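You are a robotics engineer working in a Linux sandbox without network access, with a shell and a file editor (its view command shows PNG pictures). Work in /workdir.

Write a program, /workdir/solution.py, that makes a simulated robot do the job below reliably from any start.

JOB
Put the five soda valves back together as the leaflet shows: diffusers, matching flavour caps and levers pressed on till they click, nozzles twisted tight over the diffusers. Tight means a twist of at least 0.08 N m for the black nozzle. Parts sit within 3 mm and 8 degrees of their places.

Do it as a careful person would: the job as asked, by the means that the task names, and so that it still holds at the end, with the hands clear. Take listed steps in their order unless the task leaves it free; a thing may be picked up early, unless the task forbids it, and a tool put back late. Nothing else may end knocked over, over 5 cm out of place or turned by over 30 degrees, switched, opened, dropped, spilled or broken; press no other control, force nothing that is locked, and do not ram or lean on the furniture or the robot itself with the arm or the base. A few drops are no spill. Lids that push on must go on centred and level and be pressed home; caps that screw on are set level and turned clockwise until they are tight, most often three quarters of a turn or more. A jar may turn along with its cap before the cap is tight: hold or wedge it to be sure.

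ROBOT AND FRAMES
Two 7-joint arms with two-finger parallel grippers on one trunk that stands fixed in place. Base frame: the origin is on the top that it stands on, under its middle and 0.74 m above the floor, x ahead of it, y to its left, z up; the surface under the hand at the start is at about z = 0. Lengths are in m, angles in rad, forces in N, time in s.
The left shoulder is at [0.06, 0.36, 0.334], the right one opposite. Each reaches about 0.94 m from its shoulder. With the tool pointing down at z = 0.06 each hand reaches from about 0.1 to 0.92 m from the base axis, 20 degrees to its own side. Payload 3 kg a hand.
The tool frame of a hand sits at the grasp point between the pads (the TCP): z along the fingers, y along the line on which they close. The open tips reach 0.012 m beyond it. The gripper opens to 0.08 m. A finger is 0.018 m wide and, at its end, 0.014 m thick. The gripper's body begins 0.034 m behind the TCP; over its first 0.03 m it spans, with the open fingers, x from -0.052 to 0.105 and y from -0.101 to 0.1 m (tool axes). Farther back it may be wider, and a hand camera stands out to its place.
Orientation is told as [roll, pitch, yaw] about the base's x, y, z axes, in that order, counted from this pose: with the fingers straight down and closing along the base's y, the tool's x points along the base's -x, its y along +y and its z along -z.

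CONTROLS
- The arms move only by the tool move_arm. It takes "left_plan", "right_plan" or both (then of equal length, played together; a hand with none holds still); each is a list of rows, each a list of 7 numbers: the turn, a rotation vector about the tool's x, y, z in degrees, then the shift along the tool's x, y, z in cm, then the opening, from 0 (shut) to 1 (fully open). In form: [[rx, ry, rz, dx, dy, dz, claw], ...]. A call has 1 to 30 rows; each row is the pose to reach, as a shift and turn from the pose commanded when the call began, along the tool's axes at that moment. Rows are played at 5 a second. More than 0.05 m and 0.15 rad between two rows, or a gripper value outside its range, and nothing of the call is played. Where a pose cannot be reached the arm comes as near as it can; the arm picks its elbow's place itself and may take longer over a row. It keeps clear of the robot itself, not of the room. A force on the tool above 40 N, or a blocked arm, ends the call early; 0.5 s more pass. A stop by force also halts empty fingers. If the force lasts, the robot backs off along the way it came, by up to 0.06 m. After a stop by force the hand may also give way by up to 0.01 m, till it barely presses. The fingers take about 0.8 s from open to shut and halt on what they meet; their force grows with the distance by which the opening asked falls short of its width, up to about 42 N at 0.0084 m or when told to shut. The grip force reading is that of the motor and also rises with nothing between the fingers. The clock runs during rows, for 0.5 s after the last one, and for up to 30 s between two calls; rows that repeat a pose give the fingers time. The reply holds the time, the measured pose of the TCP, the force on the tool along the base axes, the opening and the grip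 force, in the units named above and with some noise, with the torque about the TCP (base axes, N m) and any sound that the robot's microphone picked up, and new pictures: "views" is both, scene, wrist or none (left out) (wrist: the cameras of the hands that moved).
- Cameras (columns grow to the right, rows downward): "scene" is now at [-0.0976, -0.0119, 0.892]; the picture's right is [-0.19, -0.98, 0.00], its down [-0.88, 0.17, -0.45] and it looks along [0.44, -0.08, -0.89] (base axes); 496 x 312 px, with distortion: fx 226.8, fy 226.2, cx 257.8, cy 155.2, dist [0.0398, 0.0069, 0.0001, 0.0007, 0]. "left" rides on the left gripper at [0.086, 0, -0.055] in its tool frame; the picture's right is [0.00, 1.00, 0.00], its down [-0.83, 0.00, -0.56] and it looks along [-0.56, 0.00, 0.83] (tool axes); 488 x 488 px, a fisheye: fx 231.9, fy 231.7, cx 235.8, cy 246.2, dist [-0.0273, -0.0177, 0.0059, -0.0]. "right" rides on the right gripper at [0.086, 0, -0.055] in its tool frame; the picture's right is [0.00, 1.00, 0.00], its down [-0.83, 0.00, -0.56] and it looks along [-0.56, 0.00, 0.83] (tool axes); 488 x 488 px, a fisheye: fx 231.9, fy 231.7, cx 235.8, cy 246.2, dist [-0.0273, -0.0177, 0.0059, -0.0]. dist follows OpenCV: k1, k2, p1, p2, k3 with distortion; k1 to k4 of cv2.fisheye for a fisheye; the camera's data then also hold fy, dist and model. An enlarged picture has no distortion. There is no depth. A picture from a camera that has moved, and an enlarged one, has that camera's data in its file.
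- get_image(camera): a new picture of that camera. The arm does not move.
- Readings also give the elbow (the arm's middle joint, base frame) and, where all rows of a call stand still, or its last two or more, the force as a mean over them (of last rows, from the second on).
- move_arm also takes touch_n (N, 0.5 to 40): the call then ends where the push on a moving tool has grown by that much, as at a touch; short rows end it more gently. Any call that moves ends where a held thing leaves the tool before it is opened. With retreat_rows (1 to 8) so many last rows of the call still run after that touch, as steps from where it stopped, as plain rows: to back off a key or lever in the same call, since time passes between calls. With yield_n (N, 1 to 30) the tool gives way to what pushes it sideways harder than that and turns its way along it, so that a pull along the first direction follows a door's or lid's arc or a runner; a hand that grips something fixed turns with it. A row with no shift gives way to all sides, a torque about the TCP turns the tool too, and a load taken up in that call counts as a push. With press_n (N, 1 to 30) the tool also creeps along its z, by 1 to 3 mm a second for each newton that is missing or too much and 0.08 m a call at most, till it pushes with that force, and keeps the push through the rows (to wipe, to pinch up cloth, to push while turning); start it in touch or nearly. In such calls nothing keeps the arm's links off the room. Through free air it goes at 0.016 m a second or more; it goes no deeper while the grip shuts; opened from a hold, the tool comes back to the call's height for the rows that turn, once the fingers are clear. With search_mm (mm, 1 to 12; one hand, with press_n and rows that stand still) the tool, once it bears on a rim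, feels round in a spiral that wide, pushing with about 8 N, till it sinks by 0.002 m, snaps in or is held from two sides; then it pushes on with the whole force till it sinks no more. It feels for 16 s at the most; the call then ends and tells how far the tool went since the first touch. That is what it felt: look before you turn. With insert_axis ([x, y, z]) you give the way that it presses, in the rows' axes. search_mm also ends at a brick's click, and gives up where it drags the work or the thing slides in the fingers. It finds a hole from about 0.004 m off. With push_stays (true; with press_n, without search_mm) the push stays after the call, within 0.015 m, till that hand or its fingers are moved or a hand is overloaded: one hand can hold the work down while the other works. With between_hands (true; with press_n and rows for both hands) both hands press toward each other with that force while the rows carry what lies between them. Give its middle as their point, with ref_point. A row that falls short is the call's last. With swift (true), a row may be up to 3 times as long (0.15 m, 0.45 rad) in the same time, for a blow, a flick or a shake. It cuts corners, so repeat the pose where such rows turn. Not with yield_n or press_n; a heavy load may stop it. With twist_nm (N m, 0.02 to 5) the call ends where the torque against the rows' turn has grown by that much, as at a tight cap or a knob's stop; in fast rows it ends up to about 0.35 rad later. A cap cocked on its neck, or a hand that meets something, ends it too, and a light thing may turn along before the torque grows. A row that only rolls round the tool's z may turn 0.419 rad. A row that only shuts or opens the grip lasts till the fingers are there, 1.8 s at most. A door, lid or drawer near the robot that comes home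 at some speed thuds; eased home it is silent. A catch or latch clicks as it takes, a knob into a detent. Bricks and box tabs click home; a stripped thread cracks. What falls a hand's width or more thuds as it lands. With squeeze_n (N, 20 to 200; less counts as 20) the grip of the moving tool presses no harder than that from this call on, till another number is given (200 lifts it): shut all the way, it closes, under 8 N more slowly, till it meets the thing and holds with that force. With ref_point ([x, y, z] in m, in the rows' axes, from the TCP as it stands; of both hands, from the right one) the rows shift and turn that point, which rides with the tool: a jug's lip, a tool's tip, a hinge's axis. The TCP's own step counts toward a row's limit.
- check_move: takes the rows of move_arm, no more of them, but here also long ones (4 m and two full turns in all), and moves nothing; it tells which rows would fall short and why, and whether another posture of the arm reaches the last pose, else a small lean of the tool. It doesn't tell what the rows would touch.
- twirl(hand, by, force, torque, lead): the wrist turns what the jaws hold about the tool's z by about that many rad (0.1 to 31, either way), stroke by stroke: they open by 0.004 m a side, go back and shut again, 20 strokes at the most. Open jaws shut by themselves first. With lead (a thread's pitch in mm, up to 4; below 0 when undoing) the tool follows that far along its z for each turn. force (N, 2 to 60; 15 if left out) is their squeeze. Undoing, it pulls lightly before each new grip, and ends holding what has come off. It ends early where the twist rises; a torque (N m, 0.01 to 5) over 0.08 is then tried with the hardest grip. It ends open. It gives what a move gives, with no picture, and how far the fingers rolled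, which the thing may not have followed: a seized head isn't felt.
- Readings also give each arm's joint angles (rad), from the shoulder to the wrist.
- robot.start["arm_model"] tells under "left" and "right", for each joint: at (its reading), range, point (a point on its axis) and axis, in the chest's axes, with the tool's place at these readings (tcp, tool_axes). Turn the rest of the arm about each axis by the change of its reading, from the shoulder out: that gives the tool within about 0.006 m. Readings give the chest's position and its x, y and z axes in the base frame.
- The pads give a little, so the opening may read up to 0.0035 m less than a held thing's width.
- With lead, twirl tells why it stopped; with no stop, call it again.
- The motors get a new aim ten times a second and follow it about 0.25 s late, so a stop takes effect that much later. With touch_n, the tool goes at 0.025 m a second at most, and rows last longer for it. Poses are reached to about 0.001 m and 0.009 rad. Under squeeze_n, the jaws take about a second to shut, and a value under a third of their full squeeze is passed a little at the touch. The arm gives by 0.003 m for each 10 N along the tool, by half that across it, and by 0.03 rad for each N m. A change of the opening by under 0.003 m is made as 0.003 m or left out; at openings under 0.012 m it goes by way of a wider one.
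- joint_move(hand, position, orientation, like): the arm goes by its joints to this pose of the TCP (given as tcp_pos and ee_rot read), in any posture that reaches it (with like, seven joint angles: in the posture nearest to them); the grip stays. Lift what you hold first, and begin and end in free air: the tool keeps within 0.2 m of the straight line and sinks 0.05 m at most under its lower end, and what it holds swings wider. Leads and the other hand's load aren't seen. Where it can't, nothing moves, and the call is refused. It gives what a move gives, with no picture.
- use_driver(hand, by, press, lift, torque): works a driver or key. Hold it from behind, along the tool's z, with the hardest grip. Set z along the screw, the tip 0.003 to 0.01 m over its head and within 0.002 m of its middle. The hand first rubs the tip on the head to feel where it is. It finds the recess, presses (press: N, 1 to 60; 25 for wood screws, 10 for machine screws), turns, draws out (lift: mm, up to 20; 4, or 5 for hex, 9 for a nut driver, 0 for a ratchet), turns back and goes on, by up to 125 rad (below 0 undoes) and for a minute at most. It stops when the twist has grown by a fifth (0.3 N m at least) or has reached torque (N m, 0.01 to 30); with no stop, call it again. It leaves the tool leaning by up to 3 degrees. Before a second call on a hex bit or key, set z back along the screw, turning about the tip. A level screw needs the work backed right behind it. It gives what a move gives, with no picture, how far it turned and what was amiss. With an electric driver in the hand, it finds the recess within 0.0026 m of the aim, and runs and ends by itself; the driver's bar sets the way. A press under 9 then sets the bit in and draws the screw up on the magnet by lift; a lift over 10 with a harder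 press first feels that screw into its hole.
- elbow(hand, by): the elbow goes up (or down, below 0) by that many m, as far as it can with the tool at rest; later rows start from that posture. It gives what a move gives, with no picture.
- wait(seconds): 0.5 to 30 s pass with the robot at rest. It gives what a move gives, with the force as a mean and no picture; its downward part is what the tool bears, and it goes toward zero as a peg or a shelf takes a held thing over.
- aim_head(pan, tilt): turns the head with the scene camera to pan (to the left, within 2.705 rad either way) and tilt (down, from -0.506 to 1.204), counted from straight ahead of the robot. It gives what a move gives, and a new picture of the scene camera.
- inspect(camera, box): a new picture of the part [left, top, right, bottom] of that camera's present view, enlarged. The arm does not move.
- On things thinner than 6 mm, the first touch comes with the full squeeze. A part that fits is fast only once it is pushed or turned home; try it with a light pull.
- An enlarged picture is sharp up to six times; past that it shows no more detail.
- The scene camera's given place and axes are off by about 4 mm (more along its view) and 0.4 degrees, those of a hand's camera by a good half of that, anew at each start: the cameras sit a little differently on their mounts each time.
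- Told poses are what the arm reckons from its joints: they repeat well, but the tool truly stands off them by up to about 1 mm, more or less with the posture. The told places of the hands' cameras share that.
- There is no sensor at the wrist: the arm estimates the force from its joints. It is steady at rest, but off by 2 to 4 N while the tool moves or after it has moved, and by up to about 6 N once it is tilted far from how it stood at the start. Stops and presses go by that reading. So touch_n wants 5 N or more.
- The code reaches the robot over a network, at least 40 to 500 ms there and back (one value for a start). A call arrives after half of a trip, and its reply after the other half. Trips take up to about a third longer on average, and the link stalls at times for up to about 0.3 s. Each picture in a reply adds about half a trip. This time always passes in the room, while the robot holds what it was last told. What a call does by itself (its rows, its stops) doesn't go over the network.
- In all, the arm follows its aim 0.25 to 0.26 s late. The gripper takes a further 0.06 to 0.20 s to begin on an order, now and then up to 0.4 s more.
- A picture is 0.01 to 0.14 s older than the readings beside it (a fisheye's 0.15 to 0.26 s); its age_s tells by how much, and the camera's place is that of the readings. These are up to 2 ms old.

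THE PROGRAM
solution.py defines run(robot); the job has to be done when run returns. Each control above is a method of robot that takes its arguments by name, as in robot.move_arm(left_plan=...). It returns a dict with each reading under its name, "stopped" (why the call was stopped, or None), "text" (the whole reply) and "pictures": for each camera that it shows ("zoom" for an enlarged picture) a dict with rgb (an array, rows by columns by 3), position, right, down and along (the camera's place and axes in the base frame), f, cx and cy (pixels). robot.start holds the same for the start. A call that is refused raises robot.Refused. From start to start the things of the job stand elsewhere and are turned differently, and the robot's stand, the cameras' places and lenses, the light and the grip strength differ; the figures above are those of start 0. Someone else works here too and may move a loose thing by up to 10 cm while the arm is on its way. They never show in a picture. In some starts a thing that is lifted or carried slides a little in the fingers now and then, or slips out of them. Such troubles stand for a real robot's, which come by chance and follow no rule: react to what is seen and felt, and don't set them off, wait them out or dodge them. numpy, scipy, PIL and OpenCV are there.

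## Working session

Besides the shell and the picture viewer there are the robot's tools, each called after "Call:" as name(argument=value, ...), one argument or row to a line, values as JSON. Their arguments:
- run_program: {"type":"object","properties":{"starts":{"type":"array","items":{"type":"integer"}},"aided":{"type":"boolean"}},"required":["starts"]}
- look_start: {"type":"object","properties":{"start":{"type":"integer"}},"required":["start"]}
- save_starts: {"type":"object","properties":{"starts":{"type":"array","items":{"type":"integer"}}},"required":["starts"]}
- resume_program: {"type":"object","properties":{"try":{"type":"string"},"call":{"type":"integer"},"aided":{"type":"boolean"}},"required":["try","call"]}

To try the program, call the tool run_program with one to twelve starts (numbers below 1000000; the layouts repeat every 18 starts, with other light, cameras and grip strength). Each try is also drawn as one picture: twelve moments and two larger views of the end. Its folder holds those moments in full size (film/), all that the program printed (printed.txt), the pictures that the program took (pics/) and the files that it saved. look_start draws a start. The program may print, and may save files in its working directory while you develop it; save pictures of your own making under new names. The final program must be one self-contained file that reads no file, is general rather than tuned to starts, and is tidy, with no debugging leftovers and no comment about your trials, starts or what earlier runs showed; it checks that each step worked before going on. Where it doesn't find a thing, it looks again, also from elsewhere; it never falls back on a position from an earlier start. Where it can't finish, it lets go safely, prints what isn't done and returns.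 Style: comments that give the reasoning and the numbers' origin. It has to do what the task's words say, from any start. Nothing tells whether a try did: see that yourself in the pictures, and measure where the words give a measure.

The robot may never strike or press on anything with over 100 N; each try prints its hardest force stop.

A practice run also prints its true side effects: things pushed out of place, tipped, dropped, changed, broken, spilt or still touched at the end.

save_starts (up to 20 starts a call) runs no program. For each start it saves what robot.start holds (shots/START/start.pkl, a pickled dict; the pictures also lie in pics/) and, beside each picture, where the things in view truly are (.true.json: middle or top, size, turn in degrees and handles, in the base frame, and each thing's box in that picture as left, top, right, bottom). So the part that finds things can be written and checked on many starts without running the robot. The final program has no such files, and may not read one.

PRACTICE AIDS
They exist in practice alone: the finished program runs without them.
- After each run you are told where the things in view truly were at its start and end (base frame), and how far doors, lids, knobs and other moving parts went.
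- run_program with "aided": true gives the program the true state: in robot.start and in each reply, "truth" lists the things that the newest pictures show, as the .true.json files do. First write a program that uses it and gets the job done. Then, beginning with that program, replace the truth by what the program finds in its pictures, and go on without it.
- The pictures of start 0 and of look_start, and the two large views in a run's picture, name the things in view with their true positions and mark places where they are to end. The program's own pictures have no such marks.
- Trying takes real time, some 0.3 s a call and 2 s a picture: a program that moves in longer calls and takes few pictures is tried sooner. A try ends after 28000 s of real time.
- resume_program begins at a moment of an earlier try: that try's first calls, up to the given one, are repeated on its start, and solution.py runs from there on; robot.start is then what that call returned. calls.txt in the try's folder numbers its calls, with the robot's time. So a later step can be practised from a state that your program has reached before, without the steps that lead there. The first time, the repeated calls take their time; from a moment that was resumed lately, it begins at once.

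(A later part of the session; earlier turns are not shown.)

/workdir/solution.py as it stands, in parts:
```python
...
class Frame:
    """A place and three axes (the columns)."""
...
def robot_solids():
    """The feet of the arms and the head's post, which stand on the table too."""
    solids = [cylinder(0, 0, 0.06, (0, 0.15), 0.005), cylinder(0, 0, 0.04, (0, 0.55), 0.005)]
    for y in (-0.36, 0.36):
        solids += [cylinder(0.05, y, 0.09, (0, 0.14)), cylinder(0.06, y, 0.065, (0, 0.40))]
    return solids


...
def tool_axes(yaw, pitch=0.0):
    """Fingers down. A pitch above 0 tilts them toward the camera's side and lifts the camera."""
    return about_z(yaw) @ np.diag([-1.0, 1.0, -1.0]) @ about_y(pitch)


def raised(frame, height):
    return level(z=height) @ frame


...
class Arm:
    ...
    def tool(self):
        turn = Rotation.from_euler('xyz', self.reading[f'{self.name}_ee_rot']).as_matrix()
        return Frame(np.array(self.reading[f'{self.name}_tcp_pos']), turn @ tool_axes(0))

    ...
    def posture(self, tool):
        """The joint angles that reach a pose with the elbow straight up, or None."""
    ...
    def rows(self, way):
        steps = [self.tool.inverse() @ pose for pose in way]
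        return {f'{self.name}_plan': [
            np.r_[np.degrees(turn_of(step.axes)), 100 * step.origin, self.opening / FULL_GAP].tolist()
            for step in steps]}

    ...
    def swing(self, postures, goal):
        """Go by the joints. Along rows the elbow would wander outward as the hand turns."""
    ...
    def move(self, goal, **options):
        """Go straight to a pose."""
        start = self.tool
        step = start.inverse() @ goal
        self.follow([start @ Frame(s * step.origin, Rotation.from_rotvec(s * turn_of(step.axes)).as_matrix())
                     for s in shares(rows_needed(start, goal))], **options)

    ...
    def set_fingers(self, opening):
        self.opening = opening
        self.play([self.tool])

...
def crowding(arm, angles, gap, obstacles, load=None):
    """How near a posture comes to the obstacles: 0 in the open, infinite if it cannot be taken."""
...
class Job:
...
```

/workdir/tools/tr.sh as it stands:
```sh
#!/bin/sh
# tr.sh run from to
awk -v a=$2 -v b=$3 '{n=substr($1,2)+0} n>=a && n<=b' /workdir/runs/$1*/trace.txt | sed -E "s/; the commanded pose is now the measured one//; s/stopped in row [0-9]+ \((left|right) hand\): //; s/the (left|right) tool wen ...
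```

Call:
run_program(
  starts=[0,3,4,5,11,14,15,17],
  aided=true,
)

```text
start 0: the program ran to its end; ended at 341 s after 204 calls; force stops 0; side effects: none; picture: runs/016_start0/film.png
truly, at the start (base frame, m): white diffuser middle [0.347, 0.097, 0.011], turned -175.0 degrees; white diffuser middle [0.278, -0.041, 0.011], turned -128.0 degrees; white diffuser middle [0.594, 0.296, 0.011], turned 70.0 degrees; white diffuser middle [0.493, -0.026, 0.011], turned 111.0 degrees; white diffuser middle [0.472, 0.039, 0.011], turned -174.0 degrees; black nozzle middle [0.39, 0.275, 0.022], turned -32.0 degrees; black nozzle middle [0.264, 0.014, 0.022], turned -69.0 degrees; black nozzle middle [0.32, 0.166, 0.022], turned -40.0 degrees; black nozzle middle [0.17, 0.027, 0.022], turned 72.0 degrees; black nozzle middle [0.484, -0.176, 0.022], turned 136.0 degrees; brown flavour cap middle [0.272, -0.472, 0.009], turned -142.0 degrees; orange flavour cap middle [0.512, -0.323, 0.009], turned 150.0 degrees; blue flavour cap middle [0.342, -0.353, 0.009], turned -178.0 degrees; green flavour cap middle [0.247, -0.219, 0.009], turned 23.0 degrees; red flavour cap middle [0.365, -0.476, 0.009], turned 130.0 degrees; cup lever middle [0.425, -0.405, 0.05], turned -90.0 degrees
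truly, at the end (base frame, m): white diffuser middle [0.365, -0.13, 0.067], turned -69.0 degrees; white diffuser middle [0.278, -0.041, 0.011], turned -128.0 degrees; white diffuser middle [0.365, -0.266, 0.067], turned 71.0 degrees; white diffuser middle [0.365, 0.006, 0.067], turned 113.0 degrees; white diffuser middle [0.365, -0.198, 0.067], turned -171.0 degrees; black nozzle middle [0.39, 0.275, 0.022], turned -32.0 degrees; black nozzle middle [0.264, 0.014, 0.022], turned -69.0 degrees; black nozzle middle [0.32, 0.166, 0.022], turned -40.0 degrees; black nozzle middle [0.17, 0.027, 0.022], turned 72.0 degrees; black nozzle middle [0.484, -0.176, 0.022], turned 136.0 degrees; brown flavour cap middle [0.272, -0.472, 0.009], turned -142.0 degrees; orange flavour cap middle [0.512, -0.323, 0.009], turned 150.0 degrees; blue flavour cap middle [0.342, -0.353, 0.009], turned -178.0 degrees; green flavour cap middle [0.247, -0.219, 0.009], turned 23.0 degrees; red flavour cap middle [0.365, -0.476, 0.009], turned 130.0 degrees; cup lever middle [0.425, -0.405, 0.05], turned -90.0 degrees
Looking again: no diffuser is in view and in reach
Looking again: no diffuser is in view and in reach
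Looking again: no diffuser is in view and in reach
Looking again: no diffuser is in view and in reach
Looking again: no diffuser is in view and in reach
Looking again: no diffuser is in view and in reach
Looking again: no diffuser is in view and in reach
Not finished: no diffuser is in view and in reach
calls 204 clock 237.1 real 407

start 3: the program ran to its end; ended at 1100 s after 599 calls; force stops 0; side effects: none; picture: runs/016_start3/film.png
truly, at the start (base frame, m): white diffuser middle [0.442, 0.333, 0.011], turned 175.0 degrees; white diffuser middle [0.241, 0.093, 0.011], turned 118.0 degrees; white diffuser middle [0.235, 0.246, 0.011], turned 46.0 degrees; black nozzle middle [0.314, 0.224, 0.022], turned -159.0 degrees; black nozzle middle [0.401, 0.194, 0.022], turned 144.0 degrees; black nozzle middle [0.448, 0.282, 0.022], turned -2.0 degrees; black nozzle middle [0.472, -0.024, 0.022], turned -30.0 degrees; black nozzle middle [0.221, 0.386, 0.022], turned -161.0 degrees; brown flavour cap middle [0.653, -0.269, 0.009], turned -95.0 degrees; orange flavour cap middle [0.328, -0.313, 0.009], turned -18.0 degrees; blue flavour cap middle [0.521, -0.263, 0.009], turned 27.0 degrees; green flavour cap middle [0.383, -0.402, 0.009], turned -33.0 degrees; red flavour cap middle [0.313, -0.242, 0.009], turned 56.0 degrees; cup lever middle [0.425, -0.305, 0.05], turned -90.0 degrees; cup lever middle [0.425, -0.365, 0.05], turned -90.0 degrees; cup lever middle [0.425, -0.425, 0.05], turned -90.0 degrees
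truly, at the end (base frame, m): white diffuser middle [0.365, -0.03, 0.067], turned 18.0 degrees; white diffuser middle [0.365, -0.166, 0.067], turned 100.0 degrees; white diffuser middle [0.365, 0.038, 0.067], turned 134.0 degrees; white diffuser middle [0.365, -0.098, 0.067], turned 46.0 degrees; black nozzle middle [0.365, -0.03, 0.072], turned 23.0 degrees; black nozzle middle [0.365, 0.038, 0.072], turned 115.0 degrees; black nozzle middle [0.365, 0.106, 0.072], turned -165.0 degrees; black nozzle middle [0.365, -0.166, 0.072], turned -163.0 degrees; black nozzle middle [0.365, -0.098, 0.072], turned -26.0 degrees; brown flavour cap middle [0.313, 0.106, 0.059], turned -170.0 degrees; orange flavour cap middle [0.313, 0.038, 0.059], turned 27.0 degrees; blue flavour cap middle [0.313, -0.03, 0.059], turned -166.0 degrees; green flavour cap middle [0.313, -0.098, 0.059], turned -62.0 degrees; red flavour cap middle [0.313, -0.242, 0.009], turned 56.0 degrees; cup lever middle [0.425, -0.305, 0.05], turned -90.0 degrees; cup lever middle [0.425, -0.365, 0.05], turned -90.0 degrees
Looking again: the left arm does not get there
Looking again: the right arm does not get there
Looking again: the right arm does not get there
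Looking again: the right arm does not get there
Looking again: the right arm does not get there
Looking again: the right arm does not get there
Looking again: no cap is in view and in reach
Not finished: no cap is in view and in reach
calls 574 clock 1097.5 real 809

start 4: the program ran to its end; ended at 894 s after 595 calls; force stops 0; side effects: none; picture: runs/016_start4/film.png
truly, at the start (base frame, m): white diffuser middle [0.64, 0.085, 0.011], turned -173.0 degrees; white diffuser middle [0.234, -0.093, 0.011], turned -102.0 degrees; white diffuser middle [0.193, 0.033, 0.011], turned -23.0 degrees; white diffuser middle [0.159, -0.061, 0.011], turned 81.0 degrees; white diffuser middle [0.483, -0.04, 0.011], turned 13.0 degrees; black nozzle middle [0.19, 0.125, 0.022], turned 0.0 degrees; black nozzle middle [0.11, -0.089, 0.022], turned 179.0 degrees; black nozzle middle [0.473, -0.12, 0.022], turned -60.0 degrees; black nozzle middle [0.462, 0.06, 0.022], turned -104.0 degrees; black nozzle middle [0.287, 0.117, 0.022], turned 132.0 degrees; brown flavour cap middle [0.586, -0.555, 0.009], turned -99.0 degrees; orange flavour cap middle [0.655, -0.473, 0.009], turned -107.0 degrees; blue flavour cap middle [0.263, -0.136, 0.009], turned 124.0 degrees; green flavour cap middle [0.272, -0.458, 0.009], turned -179.0 degrees; red flavour cap middle [0.215, -0.407, 0.009], turned -75.0 degrees; cup lever middle [0.425, -0.405, 0.05], turned -90.0 degrees
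truly, at the end (base frame, m): white diffuser middle [0.365, -0.198, 0.067], turned 146.0 degrees; white diffuser middle [0.365, -0.266, 0.067], turned 15.0 degrees; black nozzle middle [0.365, 0.006, 0.072], turned 151.0 degrees; black nozzle middle [0.365, -0.13, 0.072], turned 45.0 degrees; black nozzle middle [0.365, -0.198, 0.072], turned -176.0 degrees; black nozzle middle [0.365, -0.266, 0.072], turned 31.0 degrees; black nozzle middle [0.365, -0.062, 0.072], turned 42.0 degrees; brown flavour cap middle [0.313, 0.006, 0.059], turned -109.0 degrees; orange flavour cap middle [0.655, -0.473, 0.009], turned -107.0 degrees; blue flavour cap middle [0.313, -0.13, 0.059], turned 124.0 degrees; green flavour cap middle [0.272, -0.458, 0.009], turned -179.0 degrees; red flavour cap middle [0.313, -0.266, 0.059], turned 146.0 degrees; cup lever middle [0.425, -0.405, 0.05], turned -90.0 degrees; cup lever middle [0.425, -0.465, 0.05], turned -90.0 degrees; cup lever middle [0.425, -0.525, 0.05], turned -90.0 degrees; cup lever middle [0.485, -0.435, 0.05], turned -90.0 degrees
Looking again: the left arm does not get there
Looking again: the left arm does not get there
Looking again: the left arm does not get there
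Looking again: the left arm does not get there
Looking again: the left arm does not get there
Looking again: the left arm does not get there
Looking again: the left arm does not get there
Not finished: the left arm fell short
calls 567 clock 894.1 real 712

start 5: the program ran to its end; ended at 651 s after 492 calls; force stops 0; side effects: none; picture: runs/016_start5/film.png
truly, at the start (base frame, m): white diffuser middle [0.484, 0.051, 0.011], turned -58.0 degrees; white diffuser middle [0.35, 0.261, 0.011], turned 47.0 degrees; black nozzle middle [0.187, -0.063, 0.022], turned -68.0 degrees; black nozzle middle [0.239, 0.378, 0.022], turned 179.0 degrees; black nozzle middle [0.51, -0.17, 0.022], turned 123.0 degrees; black nozzle middle [0.32, 0.364, 0.022], turned 67.0 degrees; black nozzle middle [0.452, 0.304, 0.022], turned -57.0 degrees; brown flavour cap middle [0.437, -0.357, 0.009], turned 164.0 degrees; orange flavour cap middle [0.236, -0.151, 0.009], turned -136.0 degrees; blue flavour cap middle [0.543, -0.361, 0.009], turned -152.0 degrees; green flavour cap middle [0.18, -0.139, 0.009], turned -158.0 degrees; red flavour cap middle [0.191, -0.294, 0.009], turned 33.0 degrees; cup lever middle [0.425, -0.405, 0.05], turned -90.0 degrees; cup lever middle [0.425, -0.465, 0.05], turned -90.0 degrees; cup lever middle [0.425, -0.525, 0.05], turned -90.0 degrees; cup lever middle [0.485, -0.435, 0.05], turned -90.0 degrees
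truly, at the end (base frame, m): white diffuser middle [0.365, -0.266, 0.067], turned -60.0 degrees; white diffuser middle [0.365, 0.006, 0.067], turned -165.0 degrees; white diffuser middle [0.365, -0.13, 0.067], turned 77.0 degrees; white diffuser middle [0.365, -0.062, 0.067], turned -161.0 degrees; white diffuser middle [0.365, -0.198, 0.067], turned -119.0 degrees; black nozzle middle [0.365, -0.198, 0.072], turned 35.0 degrees; black nozzle middle [0.239, 0.378, 0.022], turned 179.0 degrees; black nozzle middle [0.365, -0.266, 0.072], turned -26.0 degrees; black nozzle middle [0.365, -0.13, 0.072], turned -172.0 degrees; black nozzle middle [0.365, 0.006, 0.072], turned 152.0 degrees; brown flavour cap middle [0.437, -0.357, 0.009], turned 164.0 degrees; orange flavour cap middle [0.236, -0.151, 0.009], turned -136.0 degrees; blue flavour cap middle [0.543, -0.361, 0.009], turned -152.0 degrees; green flavour cap middle [0.18, -0.139, 0.009], turned -158.0 degrees; red flavour cap middle [0.191, -0.294, 0.009], turned 33.0 degrees; cup lever middle [0.425, -0.405, 0.05], turned -90.0 degrees
Looking again: the right arm does not get there
Looking again: the right arm does not get there
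Looking again: the right arm does not get there
Looking again: the right arm does not get there
Looking again: the right arm does not get there
Looking again: the right arm does not get there
Looking again: the right arm does not get there
Not finished: the right arm does not get there
calls 432 clock 649.2 real 561

start 11: the program ran to its end; ended at 1064 s after 745 calls; force stops 0; side effects: none; picture: runs/016_start11/film.png
truly, at the start (base frame, m): white diffuser middle [0.385, 0.278, 0.011], turned 155.0 degrees; white diffuser middle [0.259, 0.275, 0.011], turned 110.0 degrees; white diffuser middle [0.303, 0.547, 0.011], turned 126.0 degrees; white diffuser middle [0.21, 0.281, 0.011], turned -116.0 degrees; white diffuser middle [0.506, 0.113, 0.011], turned -95.0 degrees; black nozzle middle [0.408, 0.37, 0.022], turned 156.0 degrees; black nozzle middle [0.23, 0.427, 0.022], turned -78.0 degrees; black nozzle middle [0.565, 0.465, 0.022], turned -160.0 degrees; black nozzle middle [0.48, 0.282, 0.022], turned 88.0 degrees; black nozzle middle [0.504, 0.027, 0.022], turned 137.0 degrees; brown flavour cap middle [0.498, -0.083, 0.009], turned -147.0 degrees; orange flavour cap middle [0.116, -0.179, 0.009], turned -9.0 degrees; blue flavour cap middle [0.369, -0.148, 0.009], turned -98.0 degrees; green flavour cap middle [0.24, -0.095, 0.009], turned 54.0 degrees; red flavour cap middle [0.541, -0.256, 0.009], turned 112.0 degrees; cup lever middle [0.425, -0.205, 0.05], turned -90.0 degrees
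truly, at the end (base frame, m): white diffuser middle [0.365, 0.07, 0.067], turned 51.0 degrees; white diffuser middle [0.365, 0.206, 0.067], turned 125.0 degrees; white diffuser middle [0.365, 0.138, 0.067], turned 124.0 degrees; white diffuser middle [0.365, 0.002, 0.067], turned 139.0 degrees; black nozzle middle [0.365, 0.002, 0.072], turned -82.0 degrees; black nozzle middle [0.365, 0.138, 0.072], turned 88.0 degrees; black nozzle middle [0.365, -0.066, 0.072], turned 50.0 degrees; black nozzle middle [0.365, 0.206, 0.072], turned -121.0 degrees; black nozzle middle [0.365, 0.07, 0.072], turned -87.0 degrees; brown flavour cap middle [0.313, 0.206, 0.059], turned -161.0 degrees; orange flavour cap middle [0.313, 0.138, 0.059], turned -173.0 degrees; blue flavour cap middle [0.313, 0.07, 0.059], turned 158.0 degrees; green flavour cap middle [0.313, 0.002, 0.059], turned 69.0 degrees; red flavour cap middle [0.313, -0.066, 0.059], turned -83.0 degrees; cup lever middle [0.417, 0.206, 0.094], turned -90.0 degrees; cup lever middle [0.417, 0.07, 0.094], turned -90.0 degrees
Looking again: the right arm does not get there
Looking again: the right arm does not get there
Looking again: the right arm does not get there
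Looking again: the right arm does not get there
Looking again: the right arm does not get there
Looking again: the right arm does not get there
calls 721 clock 1063.9 real 854

start 14: the program crashed; ended at 12 s after 13 calls; force stops 0; side effects: none; picture: runs/016_start14/film.png
truly, at the start (base frame, m): white diffuser middle [0.222, 0.254, 0.011], turned 137.0 degrees; white diffuser middle [0.177, -0.186, 0.011], turned -93.0 degrees; white diffuser middle [0.444, 0.184, 0.011], turned 93.0 degrees; white diffuser middle [0.482, -0.001, 0.011], turned -30.0 degrees; black nozzle middle [0.247, 0.144, 0.022], turned -15.0 degrees; black nozzle middle [0.17, -0.024, 0.022], turned 42.0 degrees; black nozzle middle [0.364, 0.08, 0.022], turned -22.0 degrees; black nozzle middle [0.448, 0.091, 0.022], turned 90.0 degrees; black nozzle middle [0.241, -0.011, 0.022], turned 0.0 degrees; brown flavour cap middle [0.411, -0.44, 0.009], turned 109.0 degrees; orange flavour cap middle [0.206, -0.329, 0.009], turned 26.0 degrees; blue flavour cap middle [0.551, -0.562, 0.009], turned 43.0 degrees; green flavour cap middle [0.249, -0.67, 0.009], turned -32.0 degrees; red flavour cap middle [0.449, -0.278, 0.009], turned 95.0 degrees; cup lever middle [0.375, -0.505, 0.05], turned -90.0 degrees; cup lever middle [0.375, -0.565, 0.05], turned -90.0 degrees
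truly, at the end (base frame, m): white diffuser middle [0.14, 0.042, 0.011], turned -130.0 degrees; white diffuser middle [0.222, 0.254, 0.011], turned 137.0 degrees; white diffuser middle [0.177, -0.186, 0.011], turned -93.0 degrees; white diffuser middle [0.444, 0.184, 0.011], turned 93.0 degrees; white diffuser middle [0.482, -0.001, 0.011], turned -30.0 degrees; black nozzle middle [0.247, 0.144, 0.022], turned -15.0 degrees; black nozzle middle [0.17, -0.024, 0.022], turned 42.0 degrees; black nozzle middle [0.364, 0.08, 0.022], turned -22.0 degrees; black nozzle middle [0.448, 0.091, 0.022], turned 90.0 degrees; black nozzle middle [0.241, -0.011, 0.022], turned 0.0 degrees; brown flavour cap middle [0.411, -0.44, 0.009], turned 109.0 degrees; orange flavour cap middle [0.206, -0.329, 0.009], turned 26.0 degrees; blue flavour cap middle [0.551, -0.562, 0.009], turned 43.0 degrees; green flavour cap middle [0.249, -0.67, 0.009], turned -32.0 degrees; red flavour cap middle [0.449, -0.278, 0.009], turned 95.0 degrees; cup lever middle [0.375, -0.505, 0.05], turned -90.0 degrees
calls 13 clock 11.2 real 18
Traceback (most recent call last):
  File "solution.py", line 1464, in run
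    try: _run(_Spy(robot))
         ~~~~^^^^^^^^^^^^^
  File "solution.py", line 1396, in run
    job.run()
    ~~~~~~~^^
  File "solution.py", line 1146, in run
    self.get_to_know_the_place()
    ~~~~~~~~~~~~~~~~~~~~~~~~~~^^
  File "solution.py", line 1219, in get_to_know_the_place
    self.calibrate(arm)
    ~~~~~~~~~~~~~~^^^^^
  File "solution.py", line 1233, in calibrate
    arm.trim, block, support = calibrate(pictures, scene.block, scene.things())
                               ~~~~~~~~~^^^^^^^^^^^^^^^^^^^^^^^^^^^^^^^^^^^^^^^
  File "solution.py", line 1431, in new
    t = _t.time(); r = old(*a, **k); _LOG.append((name, _S['n'], _freeze(a), _freeze(r), _S['truth'])); _say(name, tell(a, r), '%.1fs' % (_t.time() - t)); return r
                       ~~~^^^^^^^^^
  File "solution.py", line 640, in calibrate
    values, support = fit_edges(pictures, predict, np.zeros(10), spread, (12, 8, 5, 3, 2))
                      ~~~~~~~~~^^^^^^^^^^^^^^^^^^^^^^^^^^^^^^^^^^^^^^^^^^^^^^^^^^^^^^^^^^^
  File "solution.py", line 608, in fit_edges
    weights = np.concatenate([clear for _, _, clear in found])
ValueError: need at least one array to concatenate

start 15: the program ran to its end; ended at 1040 s after 708 calls; force stops 0; side effects: none; picture: runs/016_start15/film.png
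truly, at the start (base frame, m): white diffuser middle [0.322, 0.294, 0.011], turned -69.0 degrees; white diffuser middle [0.52, 0.079, 0.011], turned -146.0 degrees; white diffuser middle [0.184, 0.38, 0.011], turned 42.0 degrees; white diffuser middle [0.411, 0.435, 0.011], turned -112.0 degrees; white diffuser middle [0.179, 0.045, 0.011], turned 152.0 degrees; black nozzle middle [0.136, 0.158, 0.022], turned 25.0 degrees; black nozzle middle [0.575, 0.292, 0.022], turned 20.0 degrees; black nozzle middle [0.233, 0.227, 0.022], turned -8.0 degrees; black nozzle middle [0.488, 0.189, 0.022], turned 125.0 degrees; black nozzle middle [0.486, 0.291, 0.022], turned 16.0 degrees; brown flavour cap middle [0.49, -0.202, 0.009], turned -12.0 degrees; orange flavour cap middle [0.494, 0.015, 0.009], turned -152.0 degrees; blue flavour cap middle [0.562, -0.414, 0.009], turned 117.0 degrees; green flavour cap middle [0.499, -0.463, 0.009], turned -129.0 degrees; red flavour cap middle [0.3, -0.3, 0.009], turned -126.0 degrees; cup lever middle [0.425, -0.305, 0.05], turned -90.0 degrees
truly, at the end (base frame, m): white diffuser middle [0.365, -0.166, 0.067], turned -131.0 degrees; black nozzle middle [0.365, -0.098, 0.072], turned 177.0 degrees; black nozzle middle [0.365, -0.166, 0.072], turned -173.0 degrees; black nozzle middle [0.365, 0.106, 0.072], turned 143.0 degrees; black nozzle middle [0.365, 0.038, 0.072], turned 7.0 degrees; black nozzle middle [0.365, -0.03, 0.072], turned -161.0 degrees; brown flavour cap middle [0.313, 0.106, 0.059], turned -27.0 degrees; orange flavour cap middle [0.313, 0.038, 0.059], turned 29.0 degrees; blue flavour cap middle [0.313, -0.03, 0.059], turned -18.0 degrees; green flavour cap middle [0.313, -0.098, 0.059], turned 83.0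 degrees; red flavour cap middle [0.313, -0.166, 0.059], turned -141.0 degrees; cup lever middle [0.417, -0.098, 0.094], turned -90.0 degrees; cup lever middle [0.417, -0.03, 0.094], turned -90.0 degrees; cup lever middle [0.417, -0.166, 0.094], turned -90.0 degrees; cup lever middle [0.417, 0.106, 0.094], turned -90.0 degrees; cup lever middle [0.417, 0.038, 0.094], turned -90.0 degrees
Looking again: the right arm does not get there
Looking again: the right arm does not get there
Looking again: the right arm does not get there
calls 702 clock 1040.3 real 829

start 17: the program ran to its end; ended at 571 s after 381 calls; force stops 0; side effects: valve nozzle0 is still touched; picture: runs/016_start17/film.png
truly, at the start (base frame, m): white diffuser middle [0.531, 0.439, 0.011], turned -53.0 degrees; white diffuser middle [0.473, 0.197, 0.011], turned 98.0 degrees; white diffuser middle [0.349, 0.411, 0.011], turned 148.0 degrees; white diffuser middle [0.208, 0.026, 0.011], turned -41.0 degrees; white diffuser middle [0.472, 0.326, 0.011], turned -103.0 degrees; black nozzle middle [0.271, 0.425, 0.022], turned -60.0 degrees; black nozzle middle [0.44, 0.139, 0.022], turned -100.0 degrees; black nozzle middle [0.266, 0.311, 0.022], turned 176.0 degrees; black nozzle middle [0.389, 0.348, 0.022], turned -170.0 degrees; black nozzle middle [0.375, 0.288, 0.022], turned 57.0 degrees; brown flavour cap middle [0.087, -0.058, 0.009], turned 143.0 degrees; orange flavour cap middle [0.379, -0.482, 0.009], turned 146.0 degrees; blue flavour cap middle [0.194, -0.06, 0.009], turned -165.0 degrees; green flavour cap middle [0.282, -0.416, 0.009], turned 177.0 degrees; red flavour cap middle [0.05, -0.213, 0.009], turned 3.0 degrees; cup lever middle [0.375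, -0.255, 0.05], turned -90.0 degrees
truly, at the end (base frame, m): white diffuser middle [0.315, -0.116, 0.067], turned -55.0 degrees; white diffuser middle [0.315, 0.156, 0.067], turned 100.0 degrees; white diffuser middle [0.315, -0.048, 0.067], turned 161.0 degrees; white diffuser middle [0.315, 0.088, 0.067], turned 155.0 degrees; white diffuser middle [0.315, 0.02, 0.067], turned -106.0 degrees; black nozzle middle [0.27, 0.406, 0.148], turned -60.0 degrees; black nozzle middle [0.315, 0.088, 0.072], turned 126.0 degrees; black nozzle middle [0.315, 0.156, 0.072], turned -78.0 degrees; black nozzle middle [0.315, 0.02, 0.072], turned -4.0 degrees; black nozzle middle [0.315, -0.048, 0.072], turned 147.0 degrees; brown flavour cap middle [0.087, -0.058, 0.009], turned 143.0 degrees; orange flavour cap middle [0.379, -0.482, 0.009], turned 146.0 degrees; blue flavour cap middle [0.194, -0.06, 0.009], turned -165.0 degrees; green flavour cap middle [0.282, -0.416, 0.009], turned 177.0 degrees; red flavour cap middle [0.05, -0.213, 0.009], turned 3.0 degrees; cup lever middle [0.375, -0.255, 0.05], turned -90.0 degrees
Looking again: the fingers missed the white diffuser
Looking again: the right arm does not get there
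Not finished: the right arm does not get there
calls 362 clock 569.3 real 502
```

```bash
cd /workdir; grep -h "REFUSED\|CHECK" runs/016*/trace.txt | sed -E 's/^\[[0-9]+ [0-9]+s\] +//; s/\[[-0-9., e]+\]//; s/[0-9]+\.[0-9]+/N/g' | sort | uniq -c | sort -rn | cut -c1-330 | head -14; for s in 3 4 5 11 15 17; do echo == $s; grep -h "\] plan\|PRINT" runs/016_start$s/trace.txt | grep -B1 PRINT | grep -v "PRINT\|^--" | sed -E 's/ to \[.*\] / /' | cut -c1-120; done
```

```text
    162 REFUSED joint_move  it found no way there; nothing moved
      5 CHECK right hand would fall short: row 1, 2 (row 1: the arm would meet the robot's body; short by N m and N rad; no clear posture reaches the last pose from here; it does with the tool turned by  rad about the base axes)
      2 CHECK left hand would fall short: row 1, 2 (row 1: the arm would meet the robot's body; short by N m and N rad; no clear posture reaches the last pose from here; it does with the tool turned by  rad about the base axes)
== 3
[172 269s] plan white diffuser [0.092 0.222] left valve 2 grips 2 pitch 40 cost 2.24 2.5s
[322 594s] plan black nozzle [0.222 0.388] right valve 3 grips 11 pitch 0 cost 1.52 0.9s
[366 706s] plan black nozzle [0.222 0.388] right valve 1 grips 1 pitch 0 cost 1.88 0.3s
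[378 722s] plan black nozzle [0.222 0.388] right valve 1 grips 4 pitch 8 cost 1.80 0.4s
[390 745s] plan black nozzle [0.222 0.388] right valve 1 grips 7 pitch -8 cost 1.85 0.5s
[402 769s] plan black nozzle [0.222 0.388] right valve 1 grips 3 pitch 16 cost 2.37 0.6s
[564 1086s] plan None 0.0s
[574 1098s] plan None 0.0s
== 4
[174 223s] plan white diffuser [0.644 0.084] left valve 1 grips 1 pitch -16 cost 4.39 1.2s
[415 670s] plan red cap [ 0.218 -0.404] left valve 0 grips 14 pitch 0 cost 1.69 0.5s
[456 728s] plan red cap [ 0.218 -0.406] left valve 0 grips 3 pitch 8 cost 1.89 0.3s
[467 740s] plan red cap [ 0.218 -0.404] left valve 0 grips 4 pitch 0 cost 3.26 0.3s
[480 761s] plan red cap [ 0.218 -0.406] left valve 0 grips 2 pitch -8 cost 1.61 0.3s
[492 779s] plan red cap [ 0.218 -0.404] left valve 0 grips 3 pitch 16 cost 1.62 0.7s
[504 798s] plan red cap [ 0.218 -0.406] left valve 0 grips 3 pitch -16 cost 1.57 0.6s
[560 883s] plan green cap [ 0.274 -0.456] left valve 1 grips 3 pitch 24 cost 1.75 0.6s
== 5
[142 170s] plan white diffuser [0.218 0.306] right valve 3 grips 12 pitch 0 cost 2.09 0.2s
[153 183s] plan white diffuser [0.218 0.306] right valve 3 grips 2 pitch 0 cost 4.38 0.2s
[191 232s] plan white diffuser [0.218 0.306] right valve 1 grips 4 pitch 8 cost 2.12 0.3s
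[208 253s] plan white diffuser [0.218 0.306] right valve 1 grips 8 pitch -8 cost 2.49 0.4s
[356 525s] plan black nozzle [0.242 0.378] right valve 3 grips 18 pitch 0 cost 1.42 0.4s
[369 541s] plan black nozzle [0.242 0.378] right valve 3 grips 8 pitch 0 cost 1.54 0.3s
[414 618s] plan black nozzle [0.242 0.378] right valve 3 grips 18 pitch 8 cost 1.66 0.8s
[429 640s] plan black nozzle [0.242 0.378] right valve 3 grips 8 pitch 8 cost 2.14 0.4s
== 11
[88 100s] plan white diffuser [0.21 0.28] right valve 0 grips 12 pitch 0 cost 1.63 1.5s
[98 112s] plan white diffuser [0.21 0.28] right valve 0 grips 2 pitch 0 cost 2.72 1.5s
[135 159s] plan white diffuser [0.21 0.28] right valve 2 grips 8 pitch 8 cost 1.70 1.0s
[369 562s] plan black nozzle [0.23  0.428] right valve 3 grips 1 pitch 8 cost 2.09 0.2s
[385 584s] plan black nozzle [0.23  0.428] right valve 3 grips 1 pitch -8 cost 1.94 0.2s
[397 599s] plan black nozzle [0.23  0.428] right valve 3 grips 1 pitch -16 cost 3.67 0.3s
[692 1023s] plan black lever [ 0.4244 -0.3232] right valve 1 grips 1 pitch 0 cost 0.02 0.0s
== 15
[182 223s] plan white diffuser [0.184 0.384] right valve 1 grips 1 pitch -8 cost 4.51 0.8s
[193 236s] plan white diffuser [0.184 0.382] right valve 1 grips 5 pitch -16 cost 2.44 1.4s
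[210 258s] plan white diffuser [0.184 0.382] right valve 1 grips 4 pitch 40 cost 2.25 4.1s
[676 1006s] plan black lever [ 0.4224 -0.4232] right valve 0 grips 1 pitch 0 cost 0.02 0.0s
== 17
[121 142s] plan white diffuser [0.474 0.328] left valve 2 grips 15 pitch 8 cost 1.52 1.2s
[350 549s] plan black nozzle [0.272 0.426] right valve 0 grips 7 pitch 16 cost 1.64 0.3s
```

```bash
cd /workdir && W=400 tools/tr.sh 016_start14 0 20 | tail -12
```

```text
[1 1s] . move_ l  [0.5495 -0.0424 0.4198] [0.0 0.0 0.0] [-1.6 1.1 0.1] 0.08 j3 0.07  
[2 3s] . joint l  [0.3098 0.3602 0.6196] [-0.005 0.377 -0.002] [-0.3 0.4 1.0] 0.08 j3 -0.003  
[4 6s] . move_ r  [0.397 -0.5232 0.4199] [0.0 0.0 0.002] [1.3 0.0 -3.1] 0.08 j3 -0.024  
[5 8s] . joint r  [0.3099 -0.36 0.6198] [-0.002 0.384 -0.002] [2.1 1.1 -2.7] 0.08 j3 0.0  
[13 11s] table_bounds (array([ 0.  -0.896]) array([0.762 0.404])) 1.5s
[13 11s] locate [ 0.314 -0.234  0. ] 0.000 0.86 1.5s
[13 11s] locate [ 0.402 -0.57 0. ] -0.026 0.64 1.2s
[13 11s] locate [ 0.528 -0.206  0. ] 0.026 0.79 0.8s
[13 11s] locate [ 0.404 -0.57 0. ] -0.026 0.64 0.5s
[13 11s] find_levers [array([ 0.376 -0.509]) array([ 0.374 -0.569]) array([ 0.372 -0.629]) array([ 0.435 -0.541]) array([ 0.433 -0.601])] 0.1s
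[13 11s] find_parts ['green cap [ 0.248 -0.676]' 'blue cap [ 0.548 -0.566]' 'black nozzle [ 0.168 -0.028]' 'black nozzle [ 0.24  -0.016]' 'black nozzle [0.448 0.09 ]' 'black nozzle [0.362 0.08 ]' 'black nozzle [0.246 0.142]' 'white diffuser [ 0.48  -0.004]' 'white diffuser [ 0.174 -0.19 ]' 'white diffuser [0.442 0.182]' 'red cap [ 0.446 -0.28 ]' 'white diffuser [0.22  0.252]' 'white diffuser [0.13
[13 11s] PRINT calls 13 clock 11.2 real 18
```

```bash
cd /workdir && W=230 tools/tr.sh 016_start11 692 712; echo; W=230 tools/tr.sh 016_start17 121 140 | grep -v "find_\|locate"; echo;  W=200 tools/tr.sh 016_start17 350 362 | uniq -w 40;  echo;  W=200 tools/tr.sh 016_start4 560 567 | uniq -w 40
```

```text
[692 1023s] fit_seated black lever [0.4165 0.1383 0.0938] sup 0.93 moved [ 0.5 -0.  -0.1] axis [0. 0. 1.] vs truth [ -0.5 -67.7  -0.2] tilt 0 cup lever 0.2s
[692 1023s] plan black lever [ 0.4244 -0.3232] right valve 1 to [0.4169 0.0026 0.05  ] grips 1 pitch 0 cost 0.02 0.0s
[693 1024s] . move_ r  [0.417 0.1377 0.1854] [0.002 -0.002 1.573] [1.3 -1.1 -0.7] 0.0214 j3 0.063  
[694 1025s] . joint r  [0.417 0.1377 0.1855] [0.002 -0.002 1.573] [1.2 -1.2 -0.8] 0.0214 j3 0.063  
[695 1027s] . joint r  [0.4909 -0.1098 0.1706] [-0.002 0.001 1.56] [0.8 -0.6 -0.9] 0.0214 j3 -0.049  
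[696 1030s] . joint r  [0.4243 -0.3225 0.1431] [0.004 -0.002 1.546] [2.1 -1.4 0.6] 0.0214 j3 -0.014  
[699 1031s] fit_standing black lever [ 0.4251 -0.3258  0.05  ] sup 0.74 moved [ 0.6 -2.6  0. ] axis [0. 0. 1.] vs truth [ 8.1 -395.8  -44. ] tilt 0 cup lever 0.1s
[700 1032s] . move_ r  [0.4252 -0.3266 0.1083] [-0.005 -0.001 1.548] [2.3 -0.8 -0.1] 0.0214 j3 -0.021  
[701 1034s] . move_ r {'touch_n': 12} [0.4253 -0.3257 0.077] [0.004 -0.002 1.54] [1.9 -0.3 0.8] 0.0214 j3 -0.016  
[702 1035s] . move_ r  [0.4252 -0.3259 0.0777] [0.006 -0.001 1.538] [1.2 -1.1 0.9] 0.0074 j3 -0.016  
[703 1037s] . move_ r  [0.4252 -0.3258 0.1431] [0.006 -0.001 1.538] [1.6 -0.9 -0.8] 0.0074 j3 -0.017  
[704 1040s] . joint r  [0.417 0.0023 0.1864] [-0.002 0.0 1.574] [2.1 -1.5 -0.5] 0.0074 j3 0.023  
[707 1041s] fit_block [-0.58 -0.12  0.27] 0.1s
[708 1041s] fit_held black lever [0.4166 0.0024 0.1587] sup 0.64 moved [-0.5 -0.  -0. ] axis [-0. -0.  1.] vs truth [  -0.4 -203.6 64.7] tilt 0 cup lever 0.4s
[709 1044s] . move_ r {'touch_n': 12} [0.4168 0.0024 0.1546] [-0.002 0.0 1.576] [0.8 -1.2 -0.1] 0.0074 j3 0.026  
[710 1046s] . move_ r {'touch_n': 12} [0.4165 0.0027 0.1411] [0.004 0.0 1.571] [1.5 -1.3 1.2] 0.0074 j3 0.028  
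[711 1048s] . move_ r {'press_n': 6} [0.4168 0.0018 0.1334] [0.004 0.001 1.571] [1.6 -2.0 0.3] 0.0074 j3 0.028  
[712 1051s] . move_ r {'press_n': 8} [0.417 0.0023 0.1232] [0.0 0.005 1.569] [1.3 -4.9 6.4] 0.0074 j3 0.026  

[121 142s] fit_seated white diffuser [0.315  0.1559 0.0686] sup 0.86 moved [-0. 0. 1.7] axis [0. 0. 1.] vs truth [-0.  -0.1  1.6] tilt 0 white diffuser 0.1s
[121 142s] plan white diffuser [0.474 0.328] left valve 2 to [0.315  0.0198 0.056 ] grips 15 pitch 8 cost 1.52 1.2s
[122 146s] . joint r  [0.478 -0.1 0.3991] [-0.098 0.162 -0.005] [-0.8 0.0 -1.9] 0.0262 j3 -0.031  
[123 148s] . joint r  [0.3101 -0.3602 0.6203] [-0.002 0.382 0.002] [0.0 -1.9 -1.6] 0.0262 j3 -0.002  
[125 150s] . move_ l  [0.3103 0.3599 0.6199] [0.0 0.384 -0.003] [-0.8 0.0 1.5] 0.0323 j3 0.0  
[126 153s] . joint l  [0.4786 0.3274 0.0805] [0.004 0.141 -0.173] [-0.2 -1.3 1.7] 0.0323 j3 0.031  
[129 154s] fit_standing white diffuser [0.4719 0.3266 0.011 ] sup 0.83 moved [-2.1 -1.4  0. ] axis [0. 0. 1.] vs truth [-0.1  0.6  0. ] tilt 0 white diffuser 0.1s
[130 156s] . move_ l  [0.4719 0.3262 0.0452] [-0.005 0.139 -0.175] [-1.0 1.2 0.6] 0.0323 j3 0.033  
[131 158s] . move_ l {'touch_n': 12} [0.4723 0.3267 0.0161] [0.003 0.142 -0.173] [-1.0 0.0 1.4] 0.0323 j3 0.012  
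[132 159s] . move_ l  [0.4722 0.3267 0.016] [0.003 0.142 -0.173] [-0.9 0.0 1.5] 0.0 j3 0.012  
[132 159s] PRINT Looking again: the fingers missed the white diffuser
[133 160s] . move_ l  [0.4722 0.3267 0.016] [0.003 0.142 -0.173] [-1.0 -0.1 1.5] 0.008 j3 0.012  
[134 162s] . move_ l  [0.4764 0.3263 0.0805] [0.003 0.142 -0.173] [-0.7 1.4 -0.4] 0.008 j3 0.03  
[135 165s] . joint l  [0.3098 0.3599 0.6199] [0.0 0.38 -0.002] [-0.3 0.4 -0.4] 0.008 j3 -0.003  
[140 166s] plan white diffuser [0.452 0.24 ] right valve 2 to [0.315  0.0198 0.056 ] grips 9 pitch 0 cost 2.10 0.5s

[350 549s] fit_seated black nozzle [0.3145 0.0877 0.0722] sup 0.92 moved [-0.6 -0.2  0.5] axis [0. 0. 1.] vs truth [-0.5 -0.3  0.2] tilt 0 black nozzle 0.1s
[350 549s] plan black nozzle [0.272 0.426] right valve 0 to [ 0.3153 -0.1162  0.05  ] grips 7 pitch 16 cost 1.64 0.3s
[351 550s] . move_ r  [0.3151 0.0875 0.1345] [0.0 0.002 1.892] [-1.0 0.0 -0.4] 0.0467 j3 0.225  
[352 552s] . joint r  [0.3152 0.0873 0.1345] [0.002 0.002 1.892] [-0.3 0.1 -1.2] 0.0467 j3 0.056  
[353 554s] . joint r  [0.3217 0.2727 0.1189] [-0.131 0.04 -2.993] [-0.3 0.4 0.6] 0.0467 j3 0.0  
[354 557s] . joint r  [0.2718 0.4166 0.0816] [-0.003 0.277 -1.568] [-0.3 -0.3 0.6] 0.0467 j3 0.056  
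[357 558s] fit_standing black nozzle [0.2712 0.4245 0.0215] sup 0.83 moved [-0.8 -1.5  0. ] axis [0. 0. 1.] vs truth [ 0.2 -0.5 -0.5] tilt 0 black nozzle 0.1s
[358 559s] . move_ r  [0.2714 0.4245 0.0474] [0.005 0.278 -1.567] [0.3 -1.1 1.2] 0.0467 j3 0.056  
[359 562s] . move_ r {'touch_n': 12} [0.2713 0.4243 0.0182] [-0.005 0.278 -1.579] [-2.0 0.5 0.1] 0.0467 j3 0.632  
[360 564s] . move_ r  [0.2714 0.4243 0.0183] [-0.005 0.278 -1.579] [-2.0 0.5 0.0] 0.0331 j3 0.632  
[361 565s] . move_ r  [0.271 0.4143 0.0815] [-0.005 0.279 -1.579] [-2.5 0.7 -1.1] 0.0331 j3 0.668  
[361 565s] REFUSED joint_move [0.2709602123252987 0.41431479931279935 0.08150435350718196] it found no way there; nothing moved
[361 565s] PRINT Looking again: the right arm does not get there
[362 569s] . move_ r  [0.2705 0.4047 0.1453] [-0.005 0.278 -1.579] [-1.2 0.3 0.1] 0.0331 j3 0.719  
[362 569s] REFUSED joint_move [0.2704673920022946 0.4047119075333461 0.1453034918896064] it found no way there; nothing moved
[362 569s] PRINT Not finished: the right arm does not get there
[362 569s] PRINT calls 362 clock 569.3 real 502

[560 883s] fit_seated red cap [ 0.3136 -0.2663  0.0587] sup 0.83 moved [-0.  -0.3 -0.3] axis [0. 0. 1.] vs truth [ 0.6 -0.3 -0.3] tilt 0 red flavour cap 0.1s
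[560 883s] plan green cap [ 0.274 -0.456] left valve 1 to [ 0.3134 -0.1969  0.05  ] grips 3 pitch 24 cost 1.75 0.6s
[561 885s] . move_ l  [0.3079 -0.2657 0.128] [-0.002 0.141 3.142] [0.1 2.0 -1.7] 0.038 j3 0.019  
[562 888s] . joint l  [0.2709 -0.4421 0.0795] [0.004 0.422 1.745] [1.2 1.7 -0.5] 0.038 j3 0.056  
[565 889s] fit_standing green cap [ 0.2724 -0.4581  0.0085] sup 0.96 moved [-1.6 -2.1  0. ] axis [0. 0. 1.] vs truth [ 0.4 -0.1 -0.5] tilt 0 green flavour cap 0.2s
[566 891s] . move_ l  [0.2725 -0.4574 0.0473] [-0.002 0.42 1.747] [1.6 1.9 -0.5] 0.038 j3 0.382  
[567 894s] . move_ l {'touch_n': 12} [0.2727 -0.458 0.0281] [-0.003 0.412 1.745] [1.4 0.8 -1.0] 0.038 j3 1.169 ["left hand out of reach approached as far as the arm can: row 1 (row 1: the arm would me
[567 894s] PRINT Not finished: the left arm fell short
[567 894s] PRINT calls 567 clock 894.1 real 712
```

```bash
cd /workdir && cat src/[a-e]_*.py > solution.py && cat >> solution.py <<'E'

def run(robot):
    import pickle
    job=Job(robot)
    for arm in job.arms:
        arm.move(raised(arm.tool, 0.42 - arm.tool.origin[2]))
        arm.swing([arm.angles, arm.posture(arm.rest)], arm.rest)
    rng=np.random.default_rng(0); out=[]; arm=job.arms[0]
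    arm.set_fingers(0.04)
    for centre,at in (((0.06,0.36),(0.42,0.36)),((0,0),(0.35,0.05)),((0.06,-0.36),(0.4,-0.25))):
        g=Frame(np.array([*at,0.2]),tool_axes(0)); arm.swing([arm.angles,arm.posture(g)],g)
        n=0
        while n<330:
            r=rng.uniform(0.1,0.27); a=rng.uniform(-1.8,1.8)
            t=Frame(np.array([centre[0]+r*np.cos(a),centre[1]+r*np.sin(a),0.018]),tool_axes(rng.uniform(-np.pi,np.pi),np.radians(rng.uniform(-16,48))))
            if crowding(arm,arm.posture(t),0.04,robot_solids())==np.inf: continue
            n+=1
            out.append((centre,t.origin,t.axes,robot.check_move(**arm.rows([t]))['text']))
    pickle.dump(out,open('probe.pkl','wb'))
E
```

```text
(no output)
```

Call:
run_program(
  starts=[10],
  aided=true,
)

```text
start 10: the program ran to its end; ended at 221 s after 1006 calls; force stops 0; side effects: none; picture: runs/017_start10/film.png
truly, at the start (base frame, m): white diffuser middle [0.294, 0.442, 0.011], turned -16.0 degrees; white diffuser middle [0.472, 0.543, 0.011], turned 139.0 degrees; white diffuser middle [0.249, 0.308, 0.011], turned 72.0 degrees; white diffuser middle [0.546, 0.152, 0.011], turned -118.0 degrees; black nozzle middle [0.333, 0.497, 0.022], turned -29.0 degrees; black nozzle middle [0.492, 0.042, 0.022], turned 107.0 degrees; black nozzle middle [0.214, 0.382, 0.022], turned 0.0 degrees; black nozzle middle [0.506, 0.285, 0.022], turned -113.0 degrees; black nozzle middle [0.576, 0.444, 0.022], turned -14.0 degrees; brown flavour cap middle [0.497, -0.022, 0.009], turned 7.0 degrees; orange flavour cap middle [0.359, -0.217, 0.009], turned -12.0 degrees; blue flavour cap middle [0.243, -0.341, 0.009], turned -127.0 degrees; green flavour cap middle [0.213,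 -0.262, 0.009], turned 37.0 degrees; red flavour cap middle [0.487, -0.378, 0.009], turned 26.0 degrees; cup lever middle [0.425, -0.205, 0.05], turned -90.0 degrees; cup lever middle [0.425, -0.265, 0.05], turned -90.0 degrees
truly, at the end (base frame, m): white diffuser middle [0.294, 0.442, 0.011], turned -16.0 degrees; white diffuser middle [0.472, 0.543, 0.011], turned 139.0 degrees; white diffuser middle [0.249, 0.308, 0.011], turned 72.0 degrees; white diffuser middle [0.234, 0.216, 0.011], turned 45.0 degrees; white diffuser middle [0.546, 0.152, 0.011], turned -118.0 degrees; black nozzle middle [0.333, 0.497, 0.022], turned -29.0 degrees; black nozzle middle [0.492, 0.042, 0.022], turned 107.0 degrees; black nozzle middle [0.214, 0.382, 0.022], turned 0.0 degrees; black nozzle middle [0.506, 0.285, 0.022], turned -113.0 degrees; black nozzle middle [0.576, 0.444, 0.022], turned -14.0 degrees; brown flavour cap middle [0.497, -0.022, 0.009], turned 7.0 degrees; orange flavour cap middle [0.359, -0.217, 0.009], turned -12.0 degrees; blue flavour cap middle [0.243, -0.341, 0.009], turned -127.0 degrees; green flavour cap middle [0.213, -0.262, 0.009], turned 37.0 degrees; red flavour cap middle [0.487, -0.378, 0.009], turned 26.0 degrees; cup lever middle [0.425, -0.205, 0.05], turned -90.0 degrees
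```

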